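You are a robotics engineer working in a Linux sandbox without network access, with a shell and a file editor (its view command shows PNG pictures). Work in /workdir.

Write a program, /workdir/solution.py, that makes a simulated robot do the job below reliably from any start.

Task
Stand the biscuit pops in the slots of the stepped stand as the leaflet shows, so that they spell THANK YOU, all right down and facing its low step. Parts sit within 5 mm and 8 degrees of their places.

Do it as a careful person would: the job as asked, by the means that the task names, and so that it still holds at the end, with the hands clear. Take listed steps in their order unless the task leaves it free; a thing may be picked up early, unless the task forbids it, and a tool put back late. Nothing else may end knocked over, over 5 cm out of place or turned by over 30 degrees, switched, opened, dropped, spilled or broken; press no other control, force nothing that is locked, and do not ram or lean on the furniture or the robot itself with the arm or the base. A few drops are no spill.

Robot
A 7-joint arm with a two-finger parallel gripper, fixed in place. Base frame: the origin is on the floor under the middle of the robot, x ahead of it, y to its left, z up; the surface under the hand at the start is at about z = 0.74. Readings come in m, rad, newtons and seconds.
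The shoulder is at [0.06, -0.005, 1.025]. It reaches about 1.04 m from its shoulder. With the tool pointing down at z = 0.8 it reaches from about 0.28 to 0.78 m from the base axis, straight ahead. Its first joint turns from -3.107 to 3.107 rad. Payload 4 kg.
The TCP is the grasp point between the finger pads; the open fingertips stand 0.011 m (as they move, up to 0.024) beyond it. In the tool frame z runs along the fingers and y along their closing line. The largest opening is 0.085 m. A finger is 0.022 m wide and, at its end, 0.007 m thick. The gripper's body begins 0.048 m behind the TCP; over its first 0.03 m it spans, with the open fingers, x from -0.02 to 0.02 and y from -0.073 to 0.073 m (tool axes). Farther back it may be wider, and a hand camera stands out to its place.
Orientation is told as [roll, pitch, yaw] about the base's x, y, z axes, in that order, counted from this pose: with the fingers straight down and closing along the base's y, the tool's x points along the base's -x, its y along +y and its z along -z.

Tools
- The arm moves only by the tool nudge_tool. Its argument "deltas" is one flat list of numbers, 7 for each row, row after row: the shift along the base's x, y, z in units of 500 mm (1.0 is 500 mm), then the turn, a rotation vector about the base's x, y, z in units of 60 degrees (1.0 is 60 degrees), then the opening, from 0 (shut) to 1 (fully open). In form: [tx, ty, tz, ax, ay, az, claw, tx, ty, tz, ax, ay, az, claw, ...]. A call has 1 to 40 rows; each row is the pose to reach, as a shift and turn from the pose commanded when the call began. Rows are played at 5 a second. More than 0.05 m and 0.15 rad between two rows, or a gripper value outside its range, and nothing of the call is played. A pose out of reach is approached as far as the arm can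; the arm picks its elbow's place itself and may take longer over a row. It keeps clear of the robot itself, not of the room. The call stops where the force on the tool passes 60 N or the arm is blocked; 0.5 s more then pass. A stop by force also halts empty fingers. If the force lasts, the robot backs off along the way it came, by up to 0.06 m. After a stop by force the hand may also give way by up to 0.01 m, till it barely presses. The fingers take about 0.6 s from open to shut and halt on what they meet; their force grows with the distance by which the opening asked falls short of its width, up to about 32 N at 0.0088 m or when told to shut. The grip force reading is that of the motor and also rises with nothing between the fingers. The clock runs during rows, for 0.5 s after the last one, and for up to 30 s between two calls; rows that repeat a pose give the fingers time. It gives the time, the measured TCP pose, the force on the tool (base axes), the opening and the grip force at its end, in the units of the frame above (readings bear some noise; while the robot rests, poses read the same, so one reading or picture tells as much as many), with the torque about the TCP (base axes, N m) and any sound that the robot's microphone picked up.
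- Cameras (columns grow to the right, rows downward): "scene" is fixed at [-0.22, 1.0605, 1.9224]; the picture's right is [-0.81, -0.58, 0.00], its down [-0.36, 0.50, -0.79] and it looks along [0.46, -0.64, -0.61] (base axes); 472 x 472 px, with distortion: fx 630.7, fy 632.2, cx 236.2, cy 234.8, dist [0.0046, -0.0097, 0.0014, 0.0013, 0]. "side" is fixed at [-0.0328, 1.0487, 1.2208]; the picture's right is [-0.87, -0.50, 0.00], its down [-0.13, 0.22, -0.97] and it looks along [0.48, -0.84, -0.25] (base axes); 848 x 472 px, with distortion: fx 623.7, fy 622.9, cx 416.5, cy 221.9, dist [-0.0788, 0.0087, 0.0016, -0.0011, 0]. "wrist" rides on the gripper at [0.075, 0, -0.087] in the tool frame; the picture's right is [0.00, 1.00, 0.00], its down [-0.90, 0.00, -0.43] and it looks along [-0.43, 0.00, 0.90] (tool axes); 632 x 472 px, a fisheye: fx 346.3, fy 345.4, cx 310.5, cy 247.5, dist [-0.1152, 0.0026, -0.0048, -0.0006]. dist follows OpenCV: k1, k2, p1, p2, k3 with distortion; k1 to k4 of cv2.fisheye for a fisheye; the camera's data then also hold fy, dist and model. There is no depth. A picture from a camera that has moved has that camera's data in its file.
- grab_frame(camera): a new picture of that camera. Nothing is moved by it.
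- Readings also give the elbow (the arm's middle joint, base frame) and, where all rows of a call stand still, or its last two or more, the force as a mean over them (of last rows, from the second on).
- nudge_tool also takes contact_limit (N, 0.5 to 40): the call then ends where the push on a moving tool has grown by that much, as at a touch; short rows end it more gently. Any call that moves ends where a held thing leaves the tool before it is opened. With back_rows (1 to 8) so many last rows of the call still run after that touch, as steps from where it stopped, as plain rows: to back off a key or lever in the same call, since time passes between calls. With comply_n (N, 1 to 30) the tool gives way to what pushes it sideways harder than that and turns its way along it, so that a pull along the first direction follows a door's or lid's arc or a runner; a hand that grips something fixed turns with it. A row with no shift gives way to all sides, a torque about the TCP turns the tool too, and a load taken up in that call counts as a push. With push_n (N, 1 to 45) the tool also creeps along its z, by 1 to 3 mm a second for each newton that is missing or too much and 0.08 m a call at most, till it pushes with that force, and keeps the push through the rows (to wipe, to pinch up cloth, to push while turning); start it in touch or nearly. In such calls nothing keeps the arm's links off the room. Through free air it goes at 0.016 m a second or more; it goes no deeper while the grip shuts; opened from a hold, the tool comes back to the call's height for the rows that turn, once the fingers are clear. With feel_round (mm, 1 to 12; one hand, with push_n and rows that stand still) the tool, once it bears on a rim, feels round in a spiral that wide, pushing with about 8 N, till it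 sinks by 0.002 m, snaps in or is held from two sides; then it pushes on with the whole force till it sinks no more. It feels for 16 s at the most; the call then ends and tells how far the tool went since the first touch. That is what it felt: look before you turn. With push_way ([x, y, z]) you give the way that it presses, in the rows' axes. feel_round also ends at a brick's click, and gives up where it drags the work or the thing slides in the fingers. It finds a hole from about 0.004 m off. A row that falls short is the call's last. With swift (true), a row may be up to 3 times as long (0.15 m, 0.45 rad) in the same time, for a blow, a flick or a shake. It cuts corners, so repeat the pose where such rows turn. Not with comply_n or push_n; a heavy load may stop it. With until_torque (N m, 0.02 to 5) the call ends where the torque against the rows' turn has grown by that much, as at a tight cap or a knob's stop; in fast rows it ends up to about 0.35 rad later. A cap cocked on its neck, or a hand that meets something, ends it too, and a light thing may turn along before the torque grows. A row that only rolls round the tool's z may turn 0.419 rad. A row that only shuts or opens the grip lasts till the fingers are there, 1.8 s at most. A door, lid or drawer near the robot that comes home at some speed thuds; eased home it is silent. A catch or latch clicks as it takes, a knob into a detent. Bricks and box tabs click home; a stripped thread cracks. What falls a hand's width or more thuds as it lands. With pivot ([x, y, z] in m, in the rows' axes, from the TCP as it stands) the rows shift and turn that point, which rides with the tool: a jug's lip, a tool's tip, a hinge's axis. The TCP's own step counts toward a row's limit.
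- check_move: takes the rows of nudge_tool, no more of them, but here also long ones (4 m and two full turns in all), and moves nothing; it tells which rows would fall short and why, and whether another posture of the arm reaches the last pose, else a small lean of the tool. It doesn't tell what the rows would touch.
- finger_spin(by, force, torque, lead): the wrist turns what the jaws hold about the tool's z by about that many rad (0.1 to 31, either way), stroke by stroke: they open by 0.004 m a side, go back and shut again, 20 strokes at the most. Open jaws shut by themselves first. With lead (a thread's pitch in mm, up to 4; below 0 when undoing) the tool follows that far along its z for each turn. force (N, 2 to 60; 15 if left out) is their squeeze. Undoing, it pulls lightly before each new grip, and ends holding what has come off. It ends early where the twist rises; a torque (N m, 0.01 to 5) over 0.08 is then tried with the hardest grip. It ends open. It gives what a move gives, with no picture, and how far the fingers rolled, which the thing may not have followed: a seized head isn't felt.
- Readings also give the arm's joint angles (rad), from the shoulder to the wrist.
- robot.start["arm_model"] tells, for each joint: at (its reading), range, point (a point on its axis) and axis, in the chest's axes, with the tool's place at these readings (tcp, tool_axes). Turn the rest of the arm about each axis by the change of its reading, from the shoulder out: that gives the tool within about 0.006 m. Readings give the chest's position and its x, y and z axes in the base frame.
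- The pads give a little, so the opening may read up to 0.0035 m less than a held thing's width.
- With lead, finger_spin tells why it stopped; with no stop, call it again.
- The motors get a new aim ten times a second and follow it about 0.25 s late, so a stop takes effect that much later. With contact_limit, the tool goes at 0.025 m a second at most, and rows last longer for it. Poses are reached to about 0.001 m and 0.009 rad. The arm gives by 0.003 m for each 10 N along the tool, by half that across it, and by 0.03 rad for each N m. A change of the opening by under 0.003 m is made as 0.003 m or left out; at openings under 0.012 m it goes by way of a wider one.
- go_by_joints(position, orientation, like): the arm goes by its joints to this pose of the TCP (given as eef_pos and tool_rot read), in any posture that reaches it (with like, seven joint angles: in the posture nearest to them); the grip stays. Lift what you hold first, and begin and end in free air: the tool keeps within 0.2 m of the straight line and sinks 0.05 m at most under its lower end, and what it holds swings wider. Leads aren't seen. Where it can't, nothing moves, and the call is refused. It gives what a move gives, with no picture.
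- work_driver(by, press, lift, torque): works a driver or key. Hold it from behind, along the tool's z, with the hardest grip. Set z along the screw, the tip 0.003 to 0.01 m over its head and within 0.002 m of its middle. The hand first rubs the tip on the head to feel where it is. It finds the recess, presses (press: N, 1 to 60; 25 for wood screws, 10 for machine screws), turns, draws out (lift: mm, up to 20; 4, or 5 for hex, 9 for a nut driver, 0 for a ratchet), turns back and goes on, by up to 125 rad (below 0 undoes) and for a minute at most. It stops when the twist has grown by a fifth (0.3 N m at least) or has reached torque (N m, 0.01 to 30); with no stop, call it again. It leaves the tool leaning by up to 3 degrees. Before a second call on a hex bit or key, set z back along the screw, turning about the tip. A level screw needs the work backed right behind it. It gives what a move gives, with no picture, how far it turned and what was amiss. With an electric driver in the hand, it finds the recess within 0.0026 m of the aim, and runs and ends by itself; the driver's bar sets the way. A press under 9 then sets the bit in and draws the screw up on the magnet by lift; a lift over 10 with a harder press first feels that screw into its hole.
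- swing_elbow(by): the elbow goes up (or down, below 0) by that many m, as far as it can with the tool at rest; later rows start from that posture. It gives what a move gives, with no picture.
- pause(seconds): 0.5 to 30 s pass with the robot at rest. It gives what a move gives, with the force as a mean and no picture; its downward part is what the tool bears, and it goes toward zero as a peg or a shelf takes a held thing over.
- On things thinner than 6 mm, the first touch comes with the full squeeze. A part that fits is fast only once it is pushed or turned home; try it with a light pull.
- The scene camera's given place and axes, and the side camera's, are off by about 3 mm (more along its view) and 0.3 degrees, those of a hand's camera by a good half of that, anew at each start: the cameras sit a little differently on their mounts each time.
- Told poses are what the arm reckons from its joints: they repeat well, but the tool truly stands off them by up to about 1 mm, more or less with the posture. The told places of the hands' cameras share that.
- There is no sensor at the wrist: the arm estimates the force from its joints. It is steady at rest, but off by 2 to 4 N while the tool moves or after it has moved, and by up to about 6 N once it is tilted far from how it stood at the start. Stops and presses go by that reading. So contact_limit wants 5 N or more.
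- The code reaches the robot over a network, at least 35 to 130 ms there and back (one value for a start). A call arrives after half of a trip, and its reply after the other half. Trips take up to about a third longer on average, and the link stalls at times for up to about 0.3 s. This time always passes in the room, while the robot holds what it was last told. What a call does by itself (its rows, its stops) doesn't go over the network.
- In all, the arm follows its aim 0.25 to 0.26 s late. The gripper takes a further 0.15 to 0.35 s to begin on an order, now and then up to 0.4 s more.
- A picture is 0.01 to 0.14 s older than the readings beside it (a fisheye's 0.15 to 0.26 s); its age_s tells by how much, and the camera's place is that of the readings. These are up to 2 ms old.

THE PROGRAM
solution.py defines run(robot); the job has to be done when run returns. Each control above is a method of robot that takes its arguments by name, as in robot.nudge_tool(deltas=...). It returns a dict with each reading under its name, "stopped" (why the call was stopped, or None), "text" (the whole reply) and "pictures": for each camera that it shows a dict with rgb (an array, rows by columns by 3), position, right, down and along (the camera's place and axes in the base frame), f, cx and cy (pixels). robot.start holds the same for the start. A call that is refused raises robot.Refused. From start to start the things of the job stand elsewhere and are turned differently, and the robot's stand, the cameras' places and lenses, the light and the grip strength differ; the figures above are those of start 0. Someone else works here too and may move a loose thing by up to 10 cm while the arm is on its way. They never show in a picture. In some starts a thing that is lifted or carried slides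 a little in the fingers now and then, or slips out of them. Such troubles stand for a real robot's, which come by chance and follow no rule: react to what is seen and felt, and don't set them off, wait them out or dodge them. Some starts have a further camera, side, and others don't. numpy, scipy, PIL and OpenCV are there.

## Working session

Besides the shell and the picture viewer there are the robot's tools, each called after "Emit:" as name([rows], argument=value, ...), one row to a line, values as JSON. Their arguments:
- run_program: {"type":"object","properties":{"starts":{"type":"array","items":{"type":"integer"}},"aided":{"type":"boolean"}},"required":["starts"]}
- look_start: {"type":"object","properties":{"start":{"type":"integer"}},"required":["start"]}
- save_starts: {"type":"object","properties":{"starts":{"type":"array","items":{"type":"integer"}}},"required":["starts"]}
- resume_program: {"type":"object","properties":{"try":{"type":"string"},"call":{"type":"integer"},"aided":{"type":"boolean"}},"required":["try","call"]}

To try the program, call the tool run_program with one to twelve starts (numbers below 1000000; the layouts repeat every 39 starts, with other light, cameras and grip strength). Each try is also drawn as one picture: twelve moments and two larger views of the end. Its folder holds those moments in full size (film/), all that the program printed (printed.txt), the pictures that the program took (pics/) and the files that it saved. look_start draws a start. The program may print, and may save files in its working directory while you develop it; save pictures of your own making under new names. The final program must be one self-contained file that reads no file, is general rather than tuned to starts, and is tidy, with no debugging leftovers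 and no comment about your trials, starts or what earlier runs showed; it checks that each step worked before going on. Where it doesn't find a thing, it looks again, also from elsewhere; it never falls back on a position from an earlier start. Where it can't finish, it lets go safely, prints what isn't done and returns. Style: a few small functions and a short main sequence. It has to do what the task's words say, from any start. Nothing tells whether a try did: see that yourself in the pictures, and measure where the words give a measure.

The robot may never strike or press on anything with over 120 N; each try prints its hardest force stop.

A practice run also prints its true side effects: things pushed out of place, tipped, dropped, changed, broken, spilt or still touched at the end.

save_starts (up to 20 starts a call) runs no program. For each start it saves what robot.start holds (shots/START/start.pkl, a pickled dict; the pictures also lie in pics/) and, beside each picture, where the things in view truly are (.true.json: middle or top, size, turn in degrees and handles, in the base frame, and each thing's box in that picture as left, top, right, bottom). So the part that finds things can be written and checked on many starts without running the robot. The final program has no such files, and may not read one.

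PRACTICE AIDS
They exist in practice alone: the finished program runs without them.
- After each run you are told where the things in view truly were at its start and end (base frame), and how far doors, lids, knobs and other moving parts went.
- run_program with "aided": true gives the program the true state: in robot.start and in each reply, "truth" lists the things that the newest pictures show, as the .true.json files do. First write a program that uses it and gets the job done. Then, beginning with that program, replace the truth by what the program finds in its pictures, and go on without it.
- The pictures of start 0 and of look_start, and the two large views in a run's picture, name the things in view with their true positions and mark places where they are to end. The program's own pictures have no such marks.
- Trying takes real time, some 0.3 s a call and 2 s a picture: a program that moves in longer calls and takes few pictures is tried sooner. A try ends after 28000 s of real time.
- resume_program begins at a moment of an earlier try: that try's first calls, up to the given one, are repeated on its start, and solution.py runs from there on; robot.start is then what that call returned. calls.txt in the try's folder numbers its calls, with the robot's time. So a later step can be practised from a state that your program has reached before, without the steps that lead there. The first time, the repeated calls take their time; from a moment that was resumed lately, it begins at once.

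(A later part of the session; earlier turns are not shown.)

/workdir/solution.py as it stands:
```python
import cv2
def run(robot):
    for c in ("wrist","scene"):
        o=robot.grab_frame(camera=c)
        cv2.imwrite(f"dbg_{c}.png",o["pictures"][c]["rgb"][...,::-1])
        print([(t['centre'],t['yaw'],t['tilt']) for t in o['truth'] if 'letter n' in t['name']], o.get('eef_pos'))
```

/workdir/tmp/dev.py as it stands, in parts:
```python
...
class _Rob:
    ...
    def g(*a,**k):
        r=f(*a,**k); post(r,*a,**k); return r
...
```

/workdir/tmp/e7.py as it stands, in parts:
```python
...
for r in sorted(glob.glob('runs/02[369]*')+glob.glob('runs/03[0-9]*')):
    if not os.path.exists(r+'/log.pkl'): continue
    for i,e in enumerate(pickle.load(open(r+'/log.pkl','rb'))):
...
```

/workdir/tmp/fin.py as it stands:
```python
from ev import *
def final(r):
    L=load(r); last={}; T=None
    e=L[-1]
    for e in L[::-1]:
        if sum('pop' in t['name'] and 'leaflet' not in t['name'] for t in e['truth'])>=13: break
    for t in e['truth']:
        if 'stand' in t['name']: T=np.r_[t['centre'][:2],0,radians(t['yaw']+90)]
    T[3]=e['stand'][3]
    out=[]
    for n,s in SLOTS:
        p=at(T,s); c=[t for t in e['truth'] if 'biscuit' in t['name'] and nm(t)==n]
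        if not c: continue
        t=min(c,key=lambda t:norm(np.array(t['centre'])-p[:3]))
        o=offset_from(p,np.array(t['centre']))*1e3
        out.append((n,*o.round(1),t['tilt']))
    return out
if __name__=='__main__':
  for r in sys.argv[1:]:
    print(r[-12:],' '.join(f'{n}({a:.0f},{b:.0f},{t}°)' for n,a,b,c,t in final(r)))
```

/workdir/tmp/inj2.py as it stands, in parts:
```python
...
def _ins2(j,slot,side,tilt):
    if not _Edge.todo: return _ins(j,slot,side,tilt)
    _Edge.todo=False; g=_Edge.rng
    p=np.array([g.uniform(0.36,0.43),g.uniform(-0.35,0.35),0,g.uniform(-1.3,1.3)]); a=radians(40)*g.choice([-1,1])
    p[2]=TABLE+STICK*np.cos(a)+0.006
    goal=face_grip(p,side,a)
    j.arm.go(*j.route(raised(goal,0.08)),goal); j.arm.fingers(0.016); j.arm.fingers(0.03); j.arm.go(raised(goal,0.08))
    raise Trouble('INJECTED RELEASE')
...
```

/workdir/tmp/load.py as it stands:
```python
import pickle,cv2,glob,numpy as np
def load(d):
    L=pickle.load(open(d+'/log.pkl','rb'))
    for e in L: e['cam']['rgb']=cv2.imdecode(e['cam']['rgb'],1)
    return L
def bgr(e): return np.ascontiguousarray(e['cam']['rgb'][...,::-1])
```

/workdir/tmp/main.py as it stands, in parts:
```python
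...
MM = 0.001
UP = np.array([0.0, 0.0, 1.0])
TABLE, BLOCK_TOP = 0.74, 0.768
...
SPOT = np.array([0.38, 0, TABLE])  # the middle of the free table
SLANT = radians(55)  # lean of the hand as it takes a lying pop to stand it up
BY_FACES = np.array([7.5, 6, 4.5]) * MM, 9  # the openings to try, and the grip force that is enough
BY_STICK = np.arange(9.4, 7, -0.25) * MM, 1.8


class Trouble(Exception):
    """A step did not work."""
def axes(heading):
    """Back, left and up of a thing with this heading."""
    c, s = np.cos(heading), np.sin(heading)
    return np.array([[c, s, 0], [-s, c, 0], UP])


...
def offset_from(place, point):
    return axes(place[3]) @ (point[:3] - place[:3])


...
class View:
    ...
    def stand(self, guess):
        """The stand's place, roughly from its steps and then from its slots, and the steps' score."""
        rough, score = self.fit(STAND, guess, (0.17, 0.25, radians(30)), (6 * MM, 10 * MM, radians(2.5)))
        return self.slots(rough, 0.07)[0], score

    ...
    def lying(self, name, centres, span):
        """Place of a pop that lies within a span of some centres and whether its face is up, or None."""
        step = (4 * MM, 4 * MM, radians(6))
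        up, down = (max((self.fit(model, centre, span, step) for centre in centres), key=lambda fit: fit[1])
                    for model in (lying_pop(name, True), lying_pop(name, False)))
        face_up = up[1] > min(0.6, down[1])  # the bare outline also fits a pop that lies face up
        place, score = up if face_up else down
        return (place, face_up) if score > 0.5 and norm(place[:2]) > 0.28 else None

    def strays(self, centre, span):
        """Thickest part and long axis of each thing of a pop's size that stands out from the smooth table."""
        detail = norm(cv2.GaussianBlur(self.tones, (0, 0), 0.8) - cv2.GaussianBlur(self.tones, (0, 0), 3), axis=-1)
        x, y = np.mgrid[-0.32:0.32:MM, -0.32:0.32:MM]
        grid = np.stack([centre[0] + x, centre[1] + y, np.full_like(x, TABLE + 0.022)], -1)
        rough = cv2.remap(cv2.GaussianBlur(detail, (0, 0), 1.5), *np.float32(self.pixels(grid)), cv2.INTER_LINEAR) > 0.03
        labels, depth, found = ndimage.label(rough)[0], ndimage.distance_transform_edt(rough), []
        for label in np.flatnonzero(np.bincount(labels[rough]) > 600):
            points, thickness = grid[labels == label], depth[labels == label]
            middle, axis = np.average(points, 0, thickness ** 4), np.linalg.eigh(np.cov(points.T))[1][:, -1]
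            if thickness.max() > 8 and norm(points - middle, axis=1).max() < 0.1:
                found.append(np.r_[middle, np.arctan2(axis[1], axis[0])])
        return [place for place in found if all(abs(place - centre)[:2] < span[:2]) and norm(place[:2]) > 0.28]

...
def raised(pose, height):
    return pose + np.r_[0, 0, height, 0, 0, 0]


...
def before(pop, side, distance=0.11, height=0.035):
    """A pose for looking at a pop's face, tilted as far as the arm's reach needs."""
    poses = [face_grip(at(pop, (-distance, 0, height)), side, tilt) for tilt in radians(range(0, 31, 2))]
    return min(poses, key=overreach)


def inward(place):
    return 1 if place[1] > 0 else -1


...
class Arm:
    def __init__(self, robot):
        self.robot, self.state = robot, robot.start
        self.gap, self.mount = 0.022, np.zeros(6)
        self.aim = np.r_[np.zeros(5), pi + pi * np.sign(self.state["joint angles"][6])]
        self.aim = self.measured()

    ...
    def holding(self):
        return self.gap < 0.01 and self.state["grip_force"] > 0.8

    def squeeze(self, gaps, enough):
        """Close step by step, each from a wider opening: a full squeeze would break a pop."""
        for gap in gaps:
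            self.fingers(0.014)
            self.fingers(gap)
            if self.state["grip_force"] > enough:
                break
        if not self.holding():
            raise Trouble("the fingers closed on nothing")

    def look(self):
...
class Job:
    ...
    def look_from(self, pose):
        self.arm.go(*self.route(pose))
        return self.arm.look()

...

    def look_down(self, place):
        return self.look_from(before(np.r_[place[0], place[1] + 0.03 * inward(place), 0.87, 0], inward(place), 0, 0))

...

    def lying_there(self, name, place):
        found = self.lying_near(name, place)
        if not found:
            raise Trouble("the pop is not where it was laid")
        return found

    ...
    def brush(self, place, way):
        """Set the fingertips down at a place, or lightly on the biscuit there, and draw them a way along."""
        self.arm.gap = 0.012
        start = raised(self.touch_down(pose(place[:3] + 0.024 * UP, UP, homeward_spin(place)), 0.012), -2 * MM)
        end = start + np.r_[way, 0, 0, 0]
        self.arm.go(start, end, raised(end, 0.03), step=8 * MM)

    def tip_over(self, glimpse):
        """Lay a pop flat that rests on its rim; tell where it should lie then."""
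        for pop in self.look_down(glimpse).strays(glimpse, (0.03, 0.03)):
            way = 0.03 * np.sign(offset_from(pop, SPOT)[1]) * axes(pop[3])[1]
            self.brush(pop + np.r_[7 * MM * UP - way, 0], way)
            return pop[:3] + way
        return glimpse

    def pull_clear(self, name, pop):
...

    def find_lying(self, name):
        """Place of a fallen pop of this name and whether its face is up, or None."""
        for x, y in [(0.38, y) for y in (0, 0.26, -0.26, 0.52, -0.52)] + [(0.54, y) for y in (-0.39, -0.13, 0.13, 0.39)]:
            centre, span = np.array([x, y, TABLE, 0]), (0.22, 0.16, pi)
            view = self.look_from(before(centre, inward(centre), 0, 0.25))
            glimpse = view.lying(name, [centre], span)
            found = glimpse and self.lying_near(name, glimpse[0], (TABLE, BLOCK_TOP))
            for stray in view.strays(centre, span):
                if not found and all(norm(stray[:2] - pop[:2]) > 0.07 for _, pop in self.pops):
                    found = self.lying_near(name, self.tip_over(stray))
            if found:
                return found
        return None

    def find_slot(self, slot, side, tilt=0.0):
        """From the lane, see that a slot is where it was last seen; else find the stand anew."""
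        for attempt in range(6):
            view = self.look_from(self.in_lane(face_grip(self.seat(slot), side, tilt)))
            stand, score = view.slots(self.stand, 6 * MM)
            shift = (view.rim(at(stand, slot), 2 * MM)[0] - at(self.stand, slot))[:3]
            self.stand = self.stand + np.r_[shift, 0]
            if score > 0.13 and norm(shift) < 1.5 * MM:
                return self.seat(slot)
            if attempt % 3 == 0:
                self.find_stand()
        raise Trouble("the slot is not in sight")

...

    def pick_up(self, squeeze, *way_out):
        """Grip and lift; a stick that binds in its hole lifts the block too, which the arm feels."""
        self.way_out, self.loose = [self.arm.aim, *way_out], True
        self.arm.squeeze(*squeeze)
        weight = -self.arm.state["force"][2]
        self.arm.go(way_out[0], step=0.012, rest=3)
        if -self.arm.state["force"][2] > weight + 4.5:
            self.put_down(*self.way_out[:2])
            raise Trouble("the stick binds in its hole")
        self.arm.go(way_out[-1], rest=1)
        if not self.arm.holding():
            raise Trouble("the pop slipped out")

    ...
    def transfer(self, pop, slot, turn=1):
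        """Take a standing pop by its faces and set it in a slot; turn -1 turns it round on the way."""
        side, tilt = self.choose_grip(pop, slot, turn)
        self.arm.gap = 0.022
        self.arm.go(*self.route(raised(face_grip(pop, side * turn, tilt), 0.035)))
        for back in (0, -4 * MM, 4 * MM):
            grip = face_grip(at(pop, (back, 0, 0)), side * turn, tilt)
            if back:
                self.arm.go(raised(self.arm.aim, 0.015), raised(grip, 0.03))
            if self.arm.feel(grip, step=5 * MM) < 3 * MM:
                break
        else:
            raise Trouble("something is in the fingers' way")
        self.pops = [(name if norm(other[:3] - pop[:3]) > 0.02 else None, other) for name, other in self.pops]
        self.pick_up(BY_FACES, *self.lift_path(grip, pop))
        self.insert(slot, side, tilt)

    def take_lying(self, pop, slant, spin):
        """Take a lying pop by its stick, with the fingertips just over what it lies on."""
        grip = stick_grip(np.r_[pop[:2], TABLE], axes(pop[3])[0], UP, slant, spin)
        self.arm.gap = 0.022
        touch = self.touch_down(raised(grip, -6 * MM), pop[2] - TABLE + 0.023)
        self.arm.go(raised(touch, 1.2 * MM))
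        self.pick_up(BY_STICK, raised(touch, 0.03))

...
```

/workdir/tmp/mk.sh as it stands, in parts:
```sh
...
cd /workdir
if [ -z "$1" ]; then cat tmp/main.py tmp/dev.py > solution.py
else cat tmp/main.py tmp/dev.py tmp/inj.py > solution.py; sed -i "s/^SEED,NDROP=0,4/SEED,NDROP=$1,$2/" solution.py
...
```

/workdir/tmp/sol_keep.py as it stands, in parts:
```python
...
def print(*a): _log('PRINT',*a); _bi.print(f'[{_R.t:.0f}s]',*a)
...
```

Emit:
resume_program(try="runs/033_start21", call=194, aided=true)

```text
start 21: the program ran to its end; ended at 380 s after 2 calls; force stops 0; side effects: pp n6 is still touched; picture: runs/034_start21/film.png
truly, at the start (base frame, m): stepped stand middle [0.676, 0.048, 0.795], turned -82.0 degrees; teddy biscuit pop middle [0.677, 0.361, 0.794], turned -107.0 degrees; flower biscuit pop middle [0.682, -0.311, 0.793], turned -87.0 degrees; teddy biscuit pop middle [0.601, -0.229, 0.794], turned -87.0 degrees; letter t biscuit pop middle [0.595, 0.355, 0.794], turned -107.0 degrees; letter h biscuit pop middle [0.643, 0.25, 0.794], turned -107.0 degrees; letter a biscuit pop middle [0.674, -0.195, 0.794], turned -87.0 degrees; letter n biscuit pop middle [0.603, -0.287, 0.794], turned -87.0 degrees; letter k biscuit pop middle [0.693, 0.417, 0.794], turned -107.0 degrees; heart biscuit pop middle [0.613, 0.411, 0.793], turned -107.0 degrees; letter y biscuit pop middle [0.596, -0.171, 0.794], turned -87.0 degrees; letter o biscuit pop middle [0.66, 0.306, 0.794], turned -107.0 degrees; letter u biscuit pop middle [0.578, 0.3, 0.794], turned -107.0 degrees; heart biscuit pop middle [0.678, -0.253, 0.793], turned -87.0 degrees; waiting block middle [0.642, -0.241, 0.754], turned -87.0 degrees
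truly, at the end (base frame, m): stepped stand middle [0.676, 0.048, 0.795], turned -82.0 degrees; teddy biscuit pop middle [0.734, -0.024, 0.876], turned -82.0 degrees; flower biscuit pop middle [0.723, 0.056, 0.875], turned -82.0 degrees; teddy biscuit pop middle [0.711, 0.134, 0.876], turned -81.0 degrees; letter t biscuit pop middle [0.656, 0.155, 0.836], turned -82.0 degrees; letter h biscuit pop middle [0.664, 0.101, 0.836], turned -82.0 degrees; letter a biscuit pop middle [0.672, 0.048, 0.836], turned -82.0 degrees; letter n biscuit pop middle [0.614, -0.016, 0.936], turned 98.0 degrees; letter k biscuit pop middle [0.693, 0.417, 0.794], turned -107.0 degrees; heart biscuit pop middle [0.613, 0.411, 0.793], turned -107.0 degrees; letter y biscuit pop middle [0.596, -0.171, 0.794], turned -87.0 degrees; letter o biscuit pop middle [0.659, 0.306, 0.794], turned -107.0 degrees; letter u biscuit pop middle [0.578, 0.3, 0.794], turned -107.0 degrees; heart biscuit pop middle [0.678, -0.253, 0.793], turned -87.0 degrees; waiting block middle [0.642, -0.241, 0.754], turned -87.0 degrees; pop display leaflet middle [0.907, 0.063, 0.873], turned -88.0 degrees
[([0.614, -0.016, 0.936], 98.0, 17)] None
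[([0.614, -0.016, 0.936], 98.0, 17)] None
```

```bash
cd /workdir && python3 -c "
import cv2,numpy as np
a=cv2.imread('runs/034_start21/dbg_wrist.png');b=cv2.imread('runs/034_start21/dbg_scene.png')
cv2.imwrite('tmp/e1.png',np.hstack([a,cv2.resize(b,(472,472))]))"; sed -n 240,276p runs/033_start21/out.txt | cut -c1-150
```

```text
FEEL touch_down -0.3
  #159 t298.9 go 11 p [0.4233, -0.0097, 0.8206] F [1.0, -0.4, -0.6] T [0.0, 0.31, -0.3] o 0.0115 0.0 j [-0.63, 0.67, -0.86, 2.07, 0.76, 0.75, 1.62]  
  #160 t302.4 go 15 p [0.4016, -0.0606, 0.8979] F [0.0, -0.1, -1.1] T [-0.02, 0.14, 0.08] o 0.0115 0.1 j [-0.83, 0.44, -0.86, 2.03, 0.43, 0.87, 1.3]  
  #161 PIC 36 look_from look_down
LYING 0.28 [ 0.4135 -0.0373  0.74   -1.0014]
LYING 0.66 [ 0.4079 -0.031   0.74   -1.0276]
FOUND N (array([ 0.4079, -0.031 ,  0.74  , -1.0276]), np.False_) [('letter n', [0.394, -0.009, 0.746], 32.0, 90)]
PRINT found N ([0.408, -0.031], -59, np.False_) 
  #162 t306.3 go 13 p [0.3808, 0.0141, 0.8739] F [-0.7, -2.5, -0.1] T [0.53, -0.01, 0.01] o 0.0215 0.0 j [-0.67, 0.47, -0.94, 2.14, 0.54, 0.8, 1.5]  
  #163 t310.9 feel 20 p [0.38, 0.0147, 0.7757] F [-1.6, -1.3, -1.4] T [0.33, -0.18, 0.09] o 0.0215 0.1 j [-0.43, 0.67, -0.65, 2.24, 0.87, 0.51, 1.2]  
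FEEL touch_down -0.3
  #164 t313.8 feel 13 p [0.381, 0.014, 0.7641] F [-1.5, -1.5, -0.7] T [0.29, -0.22, 0.02] o 0.0215 0.1 j [-0.4, 0.69, -0.6, 2.25, 0.92, 0.47, 1.16] st
FEEL touch_down 6.1
  #165 t315.0 go 3 p [0.3808, 0.0139, 0.7651] F [-0.4, -1.5, -0.9] T [0.21, -0.13, -0.13] o 0.0215 0.1 j [-0.4, 0.68, -0.6, 2.26, 0.92, 0.46, 1.16]  
  #166 t316.5 fingers 3 p [0.3808, 0.0139, 0.7651] F [-0.4, -1.6, -1.1] T [0.24, -0.13, -0.1] o 0.0135 0.0 j [-0.4, 0.68, -0.6, 2.26, 0.92, 0.46, 1.16
  #167 t317.9 fingers 3 p [0.3808, 0.0139, 0.7651] F [-0.4, -1.6, -1.0] T [0.21, -0.14, -0.11] o 0.0092 0.5 j [-0.4, 0.68, -0.6, 2.26, 0.92, 0.46, 1.1
  #168 t319.2 fingers 3 p [0.3808, 0.0139, 0.7651] F [-0.4, -1.5, -1.1] T [0.22, -0.14, -0.11] o 0.0145 0.0 j [-0.4, 0.68, -0.6, 2.26, 0.92, 0.46, 1.1
  #169 t320.8 fingers 3 p [0.3808, 0.0139, 0.7651] F [-0.4, -1.5, -1.1] T [0.22, -0.16, -0.1] o 0.0092 1.3 j [-0.4, 0.68, -0.6, 2.26, 0.92, 0.46, 1.16
  #170 t322.1 fingers 3 p [0.3808, 0.0139, 0.7651] F [-0.4, -1.5, -1.0] T [0.23, -0.15, -0.11] o 0.0145 0.0 j [-0.4, 0.68, -0.6, 2.26, 0.92, 0.46, 1.1
  #171 t323.7 fingers 3 p [0.3808, 0.0139, 0.7651] F [-0.4, -1.6, -0.9] T [0.21, -0.13, -0.1] o 0.0092 1.9 j [-0.4, 0.68, -0.6, 2.26, 0.92, 0.46, 1.16
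  #172 t325.5 go 6 p [0.3807, 0.0138, 0.7941] F [0.2, -1.2, -1.9] T [0.35, 0.1, -0.11] o 0.0092 1.4 j [-0.48, 0.63, -0.71, 2.24, 0.81, 0.55, 1.26]  
  #173 t326.4 go 2 p [0.3807, 0.0138, 0.7941] F [0.2, -1.2, -2.0] T [0.34, 0.07, -0.12] o 0.0092 1.1 j [-0.48, 0.63, -0.71, 2.24, 0.81, 0.55, 1.26]  
  #174 t331.0 put_down 20 p [0.3802, -0.0219, 0.9546] F [-0.5, -1.0, -1.3] T [0.4, 0.15, 0.01] o 0.0092 1.4 j [-0.61, 0.19, -0.62, 2.01, 0.14, 0.98, 0
  #175 t335.5 put_down 20 p [0.3797, -0.0522, 0.7936] F [0.0, -0.3, -1.3] T [0.13, -0.09, 0.1] o 0.0092 1.5 j [-0.33, 0.52, -0.22, 2.24, 0.27, 0.41, -
  #176 t336.3 put_down 1 p [0.3797, -0.0522, 0.7938] F [0.0, -0.2, -1.4] T [0.13, -0.08, 0.12] o 0.0092 1.1 j [-0.34, 0.52, -0.22, 2.24, 0.27, 0.41, -
  #177 t339.8 feel 15 p [0.3796, -0.0523, 0.7651] F [-0.6, -1.1, -1.4] T [0.26, -0.11, 0.12] o 0.0092 1.8 j [-0.29, 0.6, -0.16, 2.26, 0.3, 0.31, -1.7]
FEEL put_down 0.1
  #178 t341.4 fingers 3 p [0.3796, -0.0523, 0.7651] F [-0.7, -1.0, -1.5] T [0.29, -0.12, 0.12] o 0.0225 0.1 j [-0.29, 0.6, -0.16, 2.26, 0.3, 0.31, -1.
  #179 t342.5 put_down 3 p [0.3798, -0.0517, 0.7938] F [-0.8, -1.5, -1.6] T [0.29, -0.15, 0.0] o 0.0225 0.0 j [-0.34, 0.52, -0.23, 2.24, 0.29, 0.41, -
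  #180 t345.9 go 14 p [0.5658, -0.023, 0.9553] F [-0.5, -1.3, -1.2] T [0.12, -0.11, -0.09] o 0.0225 0.0 j [-0.26, 0.57, -0.36, 1.41, 0.21, 1.2, -1.55]
  #181 PIC 37 look_from find_slot
RIMS 0.36 [-0.1  0.1  0. ] -0.1
RIM 0.47 [-0.1  0.2  0. ]
  #182 t350.5 go 20 p [0.42, -0.0283, 0.9549] F [0.4, -0.7, -0.6] T [0.29, 0.08, -0.17] o 0.0225 0.1 j [-0.88, 0.43, -1.1, 1.89, 0.44, 1.08, 0.53]  
  #183 t353.1 go 10 p [0.3797, -0.03, 0.8978] F [0.4, -1.2, -0.7] T [0.18, 0.1, 0.08] o 0.0225 0.1 j [-0.97, 0.54, -1.22, 2.1, 0.64, 0.94, 0.97]  
  #184 PIC 38 look_from look_down
LYING 0.36 [ 0.3783 -0.0035  0.74    1.597 ]
```

View /workdir/tmp/e1.png

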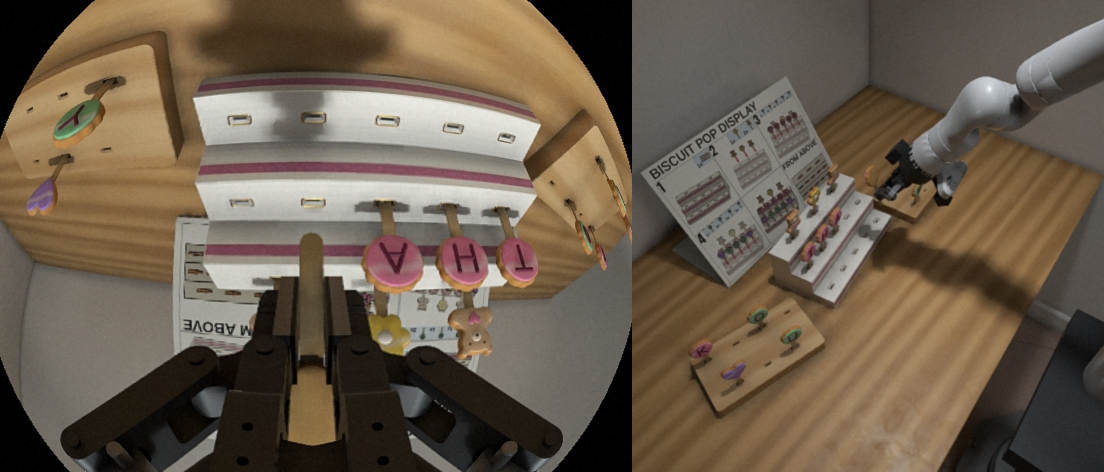

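```bash
cd /workdir && python3 - <<'E'
s=open('tmp/main.py').read()
def rep(a,b,n=1):
    global s
    assert s.count(a)==n,(a,s.count(a)); s=s.replace(a,b)
rep('''        """Place of a pop that lies within a span of some centres and whether its face is up, or None."""''',
    '''        """Score and place of a pop that lies flat within a span of some centres, and whether its face is up."""''')
rep('''        return (place, face_up) if score > 0.5 and norm(place[:2]) > 0.28 else None
''','''        return score, place, face_up
''')
rep(" < span[:2]) and norm(place[:2]) > 0.28]"," < span[:2])]")
a=s.index("    def look_down(self"); b=s.index("    def lying_there(self")
s=s[:a]+'''    def looks_down(self, place):
        """Two views of a place from above, one after the other: the hand's shadow may spoil one."""
        x, side = max(place[0], SPOT[0]), inward(place)
        for shift in (0, 0.09 * np.sign(0.5 - x)):
            yield self.look_from(before(np.array([x + shift, place[1] + 0.03 * side, 0.93, 0]), side, 0, 0))

    def lying_near(self, name, place, heights=(TABLE,)):
        """Place of a pop that lies flat about here, at one of these heights, and whether its face is up; or None."""
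        best, found = 0.5, None
        for view in self.looks_down(place):
            score, *pop = view.lying(name, [np.r_[place[:2], z, 0] for z in heights], (0.04, 0.04, pi))
            if score > best:
                best, found = score, pop
            if best > 0.65:
                break
        return found

'''+s[b:]
rep('''        for pop in self.look_down(glimpse).strays(glimpse, (0.03, 0.03)):
            way = 0.03 * np.sign(offset_from(pop, SPOT)[1]) * axes(pop[3])[1]
            self.brush(pop + np.r_[7 * MM * UP - way, 0], way)
            return pop[:3] + way
        return glimpse
''','''        pop = next((pop for view in self.looks_down(glimpse) for pop in view.strays(glimpse, (0.03, 0.03))), None)
        if pop is None:
            return glimpse
        way = 0.03 * np.sign(offset_from(pop, SPOT)[1]) * axes(pop[3])[1]
        self.brush(pop + np.r_[7 * MM * UP - way, 0], way)
        return pop[:3] + way
''')
a=s.index("    def find_lying(self"); b=s.index("    def find_slot(self")
s=s[:a]+'''    def has_room(self, place):
        """Whether the hand can go there and stay clear of the robot and of the table's ends."""
        return norm(place[:2]) > 0.28 and abs(place[1] - self.stand[1]) < 0.5

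    def find_lying(self, name):
        """Place of a fallen pop of this name and whether its face is up, or None."""
        for left in (0, -0.13, -0.26, -0.39, 0.13, 0.26, 0.39):
            centre, span = np.array([0.47, self.stand[1] + left, TABLE, 0]), (0.24, 0.14, pi)
            view = self.look_from(before(centre, inward(centre), 0, 0.25))
            score, glimpse, _ = view.lying(name, [centre], span)
            found = score > 0.5 and self.has_room(glimpse) and self.lying_near(name, glimpse, (TABLE, BLOCK_TOP))
            for stray in filter(self.has_room, view.strays(centre, span)):
                if not found and all(norm(stray[:2] - pop[:2]) > 0.07 for _, pop in self.pops):
                    found = self.lying_near(name, self.tip_over(stray))
            if found:
                return found
        return None

'''+s[b:]
rep('''BY_FACES = np.array([7.5, 6, 4.5]) * MM, 9  # the openings to try, and the grip force that is enough
BY_STICK = np.arange(9.4, 7, -0.25) * MM, 1.8
''','''BY_FACES, BY_STICK = np.array([7.5, 6, 4.5]) * MM, np.arange(9.4, 7, -0.25) * MM  # the openings to try
STICK_BEARS = 21  # N of grip force
''')
rep("self.gap, self.mount = 0.022, np.zeros(6)","self.gap, self.mount, self.strength = 0.022, np.zeros(6), 0")
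rep('''        if not self.holding():
            raise Trouble("the fingers closed on nothing")
''','''        self.strength = max(self.strength, self.state["grip_force"])
        if not self.holding():
            raise Trouble("the fingers closed on nothing")
''')
rep("def pick_up(self, squeeze, *way_out):","def pick_up(self, gaps, enough, *way_out):")
rep("self.arm.squeeze(*squeeze)","self.arm.squeeze(gaps, enough)")
rep("self.pick_up(BY_FACES, *self","self.pick_up(BY_FACES, 9, *self")
rep("self.pick_up(BY_STICK, raised(touch, 0.03))","self.pick_up(BY_STICK, 3.2 if self.arm.strength < STICK_BEARS else 1.8, raised(touch, 0.03))")
rep('''"""Close step by step, each from a wider opening: a full squeeze would break a pop."""''','''"""Close step by step, each from a wider opening, until the force is enough: more would break a pop."""''')
open('tmp/main.py','w').write(s)
s=open('tmp/inj2.py').read()
s=s.replace("p=np.array([g.uniform(0.36,0.43),g.uniform(-0.35,0.35),0,g.uniform(-1.3,1.3)]); a=radians(40)*g.choice([-1,1])","p=np.array([g.uniform(0.40,0.45),g.uniform(-0.3,0.3),0,g.uniform(-0.7,0.7)]); a=radians(40)*g.choice([-1,1])\n    if p[1]*a*side<0 and abs(p[1])>0.12: a=-a")
open('tmp/inj2.py','w').write(s)
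E
cat tmp/main.py tmp/dev.py tmp/inj2.py > solution.py; python3 -m pyflakes tmp/main.py 2>&1 | head
```

```text
python3.13: No module named pyflakes
```

Emit:
run_program(starts=[20,21,22], aided=true)

```text
start 20: the program ran to its end; ended at 1165 s after 558 calls; force stops 0; side effects: none; picture: runs/035_start20/film.png
truly, at the start (base frame, m): stepped stand middle [0.616, 0.095, 0.795], turned -103.0 degrees; teddy biscuit pop middle [0.635, 0.417, 0.794], turned -86.0 degrees; flower biscuit pop middle [0.652, -0.267, 0.793], turned -90.0 degrees; teddy biscuit pop middle [0.575, -0.18, 0.794], turned -90.0 degrees; letter t biscuit pop middle [0.56, 0.383, 0.794], turned -86.0 degrees; letter h biscuit pop middle [0.642, 0.301, 0.794], turned -86.0 degrees; letter a biscuit pop middle [0.651, -0.151, 0.794], turned -90.0 degrees; letter n biscuit pop middle [0.575, -0.238, 0.794], turned -90.0 degrees; letter k biscuit pop middle [0.63, 0.475, 0.794], turned -86.0 degrees; heart biscuit pop middle [0.557, 0.441, 0.793], turned -86.0 degrees; letter y biscuit pop middle [0.575, -0.122, 0.794], turned -90.0 degrees; letter o biscuit pop middle [0.638, 0.359, 0.794], turned -86.0 degrees; letter u biscuit pop middle [0.564, 0.325, 0.794], turned -86.0 degrees; heart biscuit pop middle [0.651, -0.209, 0.793], turned -90.0 degrees; drying block middle [0.602, 0.385, 0.754], turned -86.0 degrees
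truly, at the end (base frame, m): stepped stand middle [0.615, 0.095, 0.795], turned -104.0 degrees; teddy biscuit pop middle [0.646, 0.005, 0.876], turned -104.0 degrees; flower biscuit pop middle [0.661, 0.084, 0.875], turned -104.0 degrees; teddy biscuit pop middle [0.68, 0.164, 0.876], turned -104.0 degrees; letter t biscuit pop middle [0.637, 0.201, 0.836], turned -104.0 degrees; letter h biscuit pop middle [0.624, 0.148, 0.836], turned -104.0 degrees; letter a biscuit pop middle [0.611, 0.096, 0.836], turned -104.0 degrees; letter n biscuit pop middle [0.599, 0.043, 0.836], turned -104.0 degrees; letter k biscuit pop middle [0.589, -0.01, 0.836], turned -104.0 degrees; heart biscuit pop middle [0.538, 0.003, 0.795], turned -104.0 degrees; letter y biscuit pop middle [0.576, 0.161, 0.796], turned -104.0 degrees; letter o biscuit pop middle [0.563, 0.108, 0.796], turned -104.0 degrees; letter u biscuit pop middle [0.55, 0.055, 0.796], turned -104.0 degrees; heart biscuit pop middle [0.589, 0.213, 0.795], turned -104.0 degrees; waiting block middle [0.613, -0.195, 0.754], turned -91.0 degrees
[145s] teddy: INJECTED RELEASE
[194s] tip over [ 0.423 -0.204  0.762  2.022] [([0.432, -0.223, 0.764], 120.0, 100)]
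[220s] found teddy ([0.439, -0.193], 128, np.True_) 
[364s] H: INJECTED RELEASE
[388s] tip over [0.443 0.107 0.762 2.04 ] [([0.438, 0.114, 0.786], 127.0, 165)]
[425s] found H ([0.415, 0.093], 16, np.False_) 
[685s] heart: INJECTED RELEASE
[747s] found heart ([0.438, -0.201], 112, np.True_) 
[962s] heart: INJECTED RELEASE
[987s] tip over [ 0.436  0.02   0.762 -1.961] [([0.444, 0.047, 0.754], -109.0, 77)]
[1015s] found heart ([0.412, 0.034], -118, np.False_) 
[1158s] All pops stand in their slots.

start 21: the program ran to its end; ended at 1240 s after 598 calls; force stops 0; side effects: none; picture: runs/035_start21/film.png
truly, at the start (base frame, m): stepped stand middle [0.676, 0.048, 0.795], turned -82.0 degrees; teddy biscuit pop middle [0.677, 0.361, 0.794], turned -107.0 degrees; flower biscuit pop middle [0.682, -0.311, 0.793], turned -87.0 degrees; teddy biscuit pop middle [0.601, -0.229, 0.794], turned -87.0 degrees; letter t biscuit pop middle [0.595, 0.355, 0.794], turned -107.0 degrees; letter h biscuit pop middle [0.643, 0.25, 0.794], turned -107.0 degrees; letter a biscuit pop middle [0.674, -0.195, 0.794], turned -87.0 degrees; letter n biscuit pop middle [0.603, -0.287, 0.794], turned -87.0 degrees; letter k biscuit pop middle [0.693, 0.417, 0.794], turned -107.0 degrees; heart biscuit pop middle [0.613, 0.411, 0.793], turned -107.0 degrees; letter y biscuit pop middle [0.596, -0.171, 0.794], turned -87.0 degrees; letter o biscuit pop middle [0.66, 0.306, 0.794], turned -107.0 degrees; letter u biscuit pop middle [0.578, 0.3, 0.794], turned -107.0 degrees; heart biscuit pop middle [0.678, -0.253, 0.793], turned -87.0 degrees; waiting block middle [0.642, -0.241, 0.754], turned -87.0 degrees
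truly, at the end (base frame, m): stepped stand middle [0.676, 0.048, 0.795], turned -82.0 degrees; teddy biscuit pop middle [0.734, -0.026, 0.876], turned -82.0 degrees; flower biscuit pop middle [0.722, 0.055, 0.875], turned -82.0 degrees; teddy biscuit pop middle [0.711, 0.135, 0.876], turned -82.0 degrees; letter t biscuit pop middle [0.656, 0.154, 0.836], turned -82.0 degrees; letter h biscuit pop middle [0.664, 0.101, 0.836], turned -82.0 degrees; letter a biscuit pop middle [0.672, 0.048, 0.836], turned -82.0 degrees; letter n biscuit pop middle [0.68, -0.006, 0.836], turned -82.0 degrees; letter k biscuit pop middle [0.688, -0.059, 0.836], turned -82.0 degrees; heart biscuit pop middle [0.639, -0.067, 0.795], turned -82.0 degrees; letter y biscuit pop middle [0.615, 0.094, 0.796], turned -82.0 degrees; letter o biscuit pop middle [0.622, 0.04, 0.796], turned -82.0 degrees; letter u biscuit pop middle [0.631, -0.013, 0.796], turned -82.0 degrees; heart biscuit pop middle [0.608, 0.148, 0.795], turned -82.0 degrees
[249s] N: INJECTED RELEASE
[278s] tip over [0.438 0.01  0.762 1.906] [([0.427, 0.029, 0.755], -65.0, 77)]
[313s] found N ([0.413, -0.002], -80, np.False_) 
[492s] K: INJECTED RELEASE
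[574s] found K ([0.458, 0.206], -53, np.True_) 
[720s] heart: INJECTED RELEASE
[783s] found heart ([0.469, -0.301], 107, np.True_) 
[995s] U: INJECTED RELEASE
[1045s] found U ([0.381, -0.198], 62, np.False_) 
[1233s] All pops stand in their slots.

start 22: the program ran to its end; ended at 1375 s after 622 calls; force stops 0; side effects: none; picture: runs/035_start22/film.png
truly, at the start (base frame, m): stepped stand middle [0.643, 0.083, 0.795], turned -92.0 degrees; teddy biscuit pop middle [0.656, 0.41, 0.794], turned -79.0 degrees; flower biscuit pop middle [0.702, -0.267, 0.793], turned -90.0 degrees; teddy biscuit pop middle [0.625, -0.18, 0.794], turned -90.0 degrees; letter t biscuit pop middle [0.587, 0.367, 0.794], turned -79.0 degrees; letter h biscuit pop middle [0.678, 0.296, 0.794], turned -79.0 degrees; letter a biscuit pop middle [0.701, -0.151, 0.794], turned -90.0 degrees; letter n biscuit pop middle [0.625, -0.238, 0.794], turned -90.0 degrees; letter k biscuit pop middle [0.644, 0.467, 0.794], turned -79.0 degrees; heart biscuit pop middle [0.576, 0.424, 0.793], turned -79.0 degrees; letter y biscuit pop middle [0.625, -0.122, 0.794], turned -90.0 degrees; letter o biscuit pop middle [0.667, 0.353, 0.794], turned -79.0 degrees; letter u biscuit pop middle [0.598, 0.31, 0.794], turned -79.0 degrees; heart biscuit pop middle [0.701, -0.209, 0.793], turned -90.0 degrees; drying block middle [0.627, 0.375, 0.754], turned -79.0 degrees
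truly, at the end (base frame, m): stepped stand middle [0.641, 0.083, 0.795], turned -92.0 degrees; teddy biscuit pop middle [0.685, 0.003, 0.876], turned -92.0 degrees; flower biscuit pop middle [0.688, 0.081, 0.875], turned -92.0 degrees; teddy biscuit pop middle [0.691, 0.161, 0.876], turned -92.0 degrees; letter t biscuit pop middle [0.645, 0.19, 0.836], turned -92.0 degrees; letter h biscuit pop middle [0.639, 0.137, 0.836], turned -92.0 degrees; letter a biscuit pop middle [0.641, 0.083, 0.836], turned -92.0 degrees; letter n biscuit pop middle [0.635, 0.029, 0.836], turned -92.0 degrees; letter k biscuit pop middle [0.636, -0.025, 0.836], turned -92.0 degrees; heart biscuit pop middle [0.584, -0.023, 0.795], turned -92.0 degrees; letter y biscuit pop middle [0.589, 0.139, 0.796], turned -92.0 degrees; letter o biscuit pop middle [0.587, 0.085, 0.796], turned -92.0 degrees; letter u biscuit pop middle [0.585, 0.03, 0.796], turned -92.0 degrees; heart biscuit pop middle [0.592, 0.192, 0.795], turned -92.0 degrees
[294s] K: INJECTED RELEASE
[375s] tip over [ 0.447  0.265  0.762 -1.416] [([0.441, 0.29, 0.755], -81.0, 77)]
[401s] found K ([0.419, 0.264], -90, np.False_) 
[558s] heart: INJECTED RELEASE
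[603s] tip over [ 0.431 -0.063  0.762 -1.874] [([0.439, -0.035, 0.754], -104.0, 77)]
[639s] found heart ([0.407, -0.055], -118, np.False_) 
[847s] O: INJECTED RELEASE
[903s] tip over [ 0.465 -0.192  0.762 -2.201] [([0.459, -0.194, 0.787], 42.0, 167)]
[940s] found O ([0.439, -0.165], -24, np.False_) 
[1126s] heart: INJECTED RELEASE
[1176s] tip over [ 0.41  -0.232  0.762 -2.147] [([0.393, -0.26, 0.754], -121.0, 77)]
[1202s] found heart ([0.382, -0.224], 74, np.False_) 
[1368s] All pops stand in their slots.
```

```bash
cd /workdir && ls runs | tail -5 && wc -l tmp/main.py solution.py && cat > tmp/bump.py <<'E'
from ev import *
import re
for r in sys.argv[1:]:
    L=pickle.load(open(r+'/log.pkl','rb')); last={}; lines=open(r+'/out.txt').read().split('\n')
    for e in L:
        for t in e['truth'] or []:
            if 'biscuit' in t['name'] or 'leaflet' in t['name']: continue
            c=np.r_[t['centre'][:2],t['yaw']/1000]
            if t['name'] in last and norm(c-last[t['name']][0])>0.0012:
                n0=last[t['name']][1]; print(r,t['name'],'between',n0,e['n'],(c-last[t['name']][0])*1000)
                for l in lines:
                    m=re.match(r'\s+#(\d+) t',l)
                    if m and n0<int(m[1])<e['n'] and e['n']-n0<22 and 'fingers' not in l: print('   ',re.sub(r' T \[.*?\]| j \[.*?\]','',l)[:150])
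            last[t['name']]=(c,e['n'])
E
python3 tmp/bump.py runs/035_start20 runs/035_start22 runs/035_start21; python3 tmp/fin.py runs/035_start2* runs/030_start1[2459]
```

```text
033_start21
034_start21
035_start20
035_start21
035_start22
  744 tmp/main.py
  845 solution.py
 1589 total
runs/035_start20 waiting block between 312 328 [-2.  0. -1.]
      #313 t666.9 go 5 p [0.6495, -0.2109, 0.8823] F [-0.9, 1.4, 0.1] o 0.0221 0.1  
      #314 t669.0 feel 8 p [0.6498, -0.211, 0.8474] F [1.0, 2.1, 0.2] o 0.0221 0.3  
      #317 t674.1 go 6 p [0.6492, -0.211, 0.8828] F [0.4, 1.2, -0.4] o 0.0091 24.2  
      #318 t675.3 go 3 p [0.6195, -0.2113, 0.9558] F [-0.5, 0.0, -0.6] o 0.0091 23.3  
      #319 t680.1 go 20 p [0.4027, -0.1684, 0.8239] F [0.5, 1.1, 0.0] o 0.0091 23.5  
      #322 t684.7 go 4 p [0.4029, -0.1683, 0.9041] F [1.7, 1.5, -0.2] o 0.0301 0.1  
      #324 t687.5 withdraw 3 p [0.4023, -0.169, 0.9391] F [2.7, 1.1, -1.2] o 0.0221 0.1  
      #325 t692.1 withdraw 20 p [0.4128, -0.0601, 1.0344] F [0.3, 1.3, -0.2] o 0.0221 0.2  
      #326 t695.4 withdraw 14 p [0.4184, -0.0, 1.0793] F [0.2, 1.3, -0.7] o 0.0221 0.1  
      #327 t697.0 joints [0.4199, -0.0002, 1.0796] None
runs/035_start20 stepped stand between 502 536 [-1.  0. -1.]
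runs/035_start22 stepped stand between 309 342 [-1. -1.  0.]
runs/035_start21 drying block between 570 590 [-2.  1.  1.]
      #571 t1200.3 go 5 p [0.6113, 0.4109, 0.8818] F [1.2, 0.4, -0.4] o 0.0225 0.0  
      #572 t1202.4 feel 8 p [0.6117, 0.4109, 0.8471] F [0.3, -0.9, 0.3] o 0.0225 0.1  
      #577 t1210.0 go 6 p [0.6115, 0.411, 0.8826] F [0.7, -1.3, -0.3] o 0.0092 15.3  
      #578 t1211.2 go 3 p [0.5828, 0.4197, 0.9543] F [1.0, -1.3, 0.7] o 0.0092 15.1  
      #579 t1215.7 go 20 p [0.5722, -0.0759, 0.954] F [-0.3, -0.3, 0.4] o 0.0092 15.1  
      #580 t1216.5 go 1 p [0.5722, -0.0759, 0.9542] F [-0.3, -0.2, 0.3] o 0.0092 15.3  
      #582 t1218.1 go 5 p [0.6261, -0.0686, 0.889] F [0.6, -0.4, -0.2] o 0.0092 14.9  
      #584 t1219.2 go 2 p [0.6411, -0.0659, 0.8888] F [-0.6, -1.2, 0.3] o 0.0092 15.0  
      #585 t1223.7 feel 20 p [0.642, -0.0658, 0.8503] F [0.3, -1.8, -0.5] o 0.0092 15.5  
      #587 t1227.0 go 6 p [0.5318, -0.0819, 0.884] F [0.9, -1.4, 0.0] o 0.0185 0.1  
      #589 t1230.0 go 11 p [0.4766, 0.0187, 1.0089] F [1.0, -0.6, 0.7] o 0.0185 0.0  
/035_start20 teddy(-4,3,4°) flower(-3,1,3°) teddy(2,0,3°) T(-5,0,3°) H(-4,-0,3°) A(-4,-0,3°) N(-3,-0,3°) K(0,-0,3°) heart(-4,0,3°) Y(-4,0,3°) O(-4,-0,3°) U(-3,-1,3°) heart(-2,-0,3°)
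/035_start21 teddy(-3,1,3°) flower(-4,0,3°) teddy(-3,-2,5°) T(-4,-0,3°) H(-4,0,3°) A(-4,1,3°) N(-4,-0,3°) K(-4,0,3°) heart(-3,1,3°) Y(-4,0,3°) O(-5,-0,3°) U(-3,0,0°) heart(-3,-0,3°)
/035_start22 teddy(-4,0,3°) flower(-3,0,3°) teddy(-2,2,5°) T(-1,-1,3°) H(-4,-0,3°) A(0,0,3°) N(-4,-0,3°) K(-0,-0,3°) heart(-4,-1,3°) Y(-4,-0,3°) O(-4,-0,3°) U(-4,-2,3°) heart(-2,-0,3°)
/030_start12 teddy(-3,1,3°) flower(-3,0,3°) teddy(-2,-1,1°) T(-4,-0,3°) H(-4,-1,3°) A(-4,1,3°) N(-4,1,3°) K(-3,0,3°) heart(-2,1,0°) Y(-4,0,3°) O(-4,-0,3°) U(-3,-0,3°) heart(-3,0,3°)
/030_start14 teddy(-1,-1,1°) flower(-2,-0,1°) teddy(-3,0,3°) T(-4,-0,3°) H(-3,-1,3°) A(-3,-1,3°) N(-4,-1,3°) K(-1,-0,2°) heart(-2,-0,3°) Y(-4,0,3°) O(-4,1,3°) U(-3,0,3°) heart(-3,0,3°)
/030_start15 teddy(-2,-1,1°) flower(-3,-0,3°) teddy(-3,-1,3°) T(-4,-0,3°) H(-3,0,1°) A(-4,1,3°) N(-0,0,3°) K(-4,1,3°) heart(-3,0,3°) Y(-3,-1,1°) O(-4,0,3°) U(-3,0,3°) heart(-3,-1,3°)
/030_start19 teddy(-4,1,3°) flower(-4,1,3°) teddy(-3,1,3°) T(-0,1,3°) H(-4,1,3°) A(-3,0,2°) N(-4,0,3°) K(-4,-1,4°) heart(-3,1,3°) Y(-4,0,3°) O(-4,0,3°) U(-2,1,0°) heart(-3,1,3°)
```

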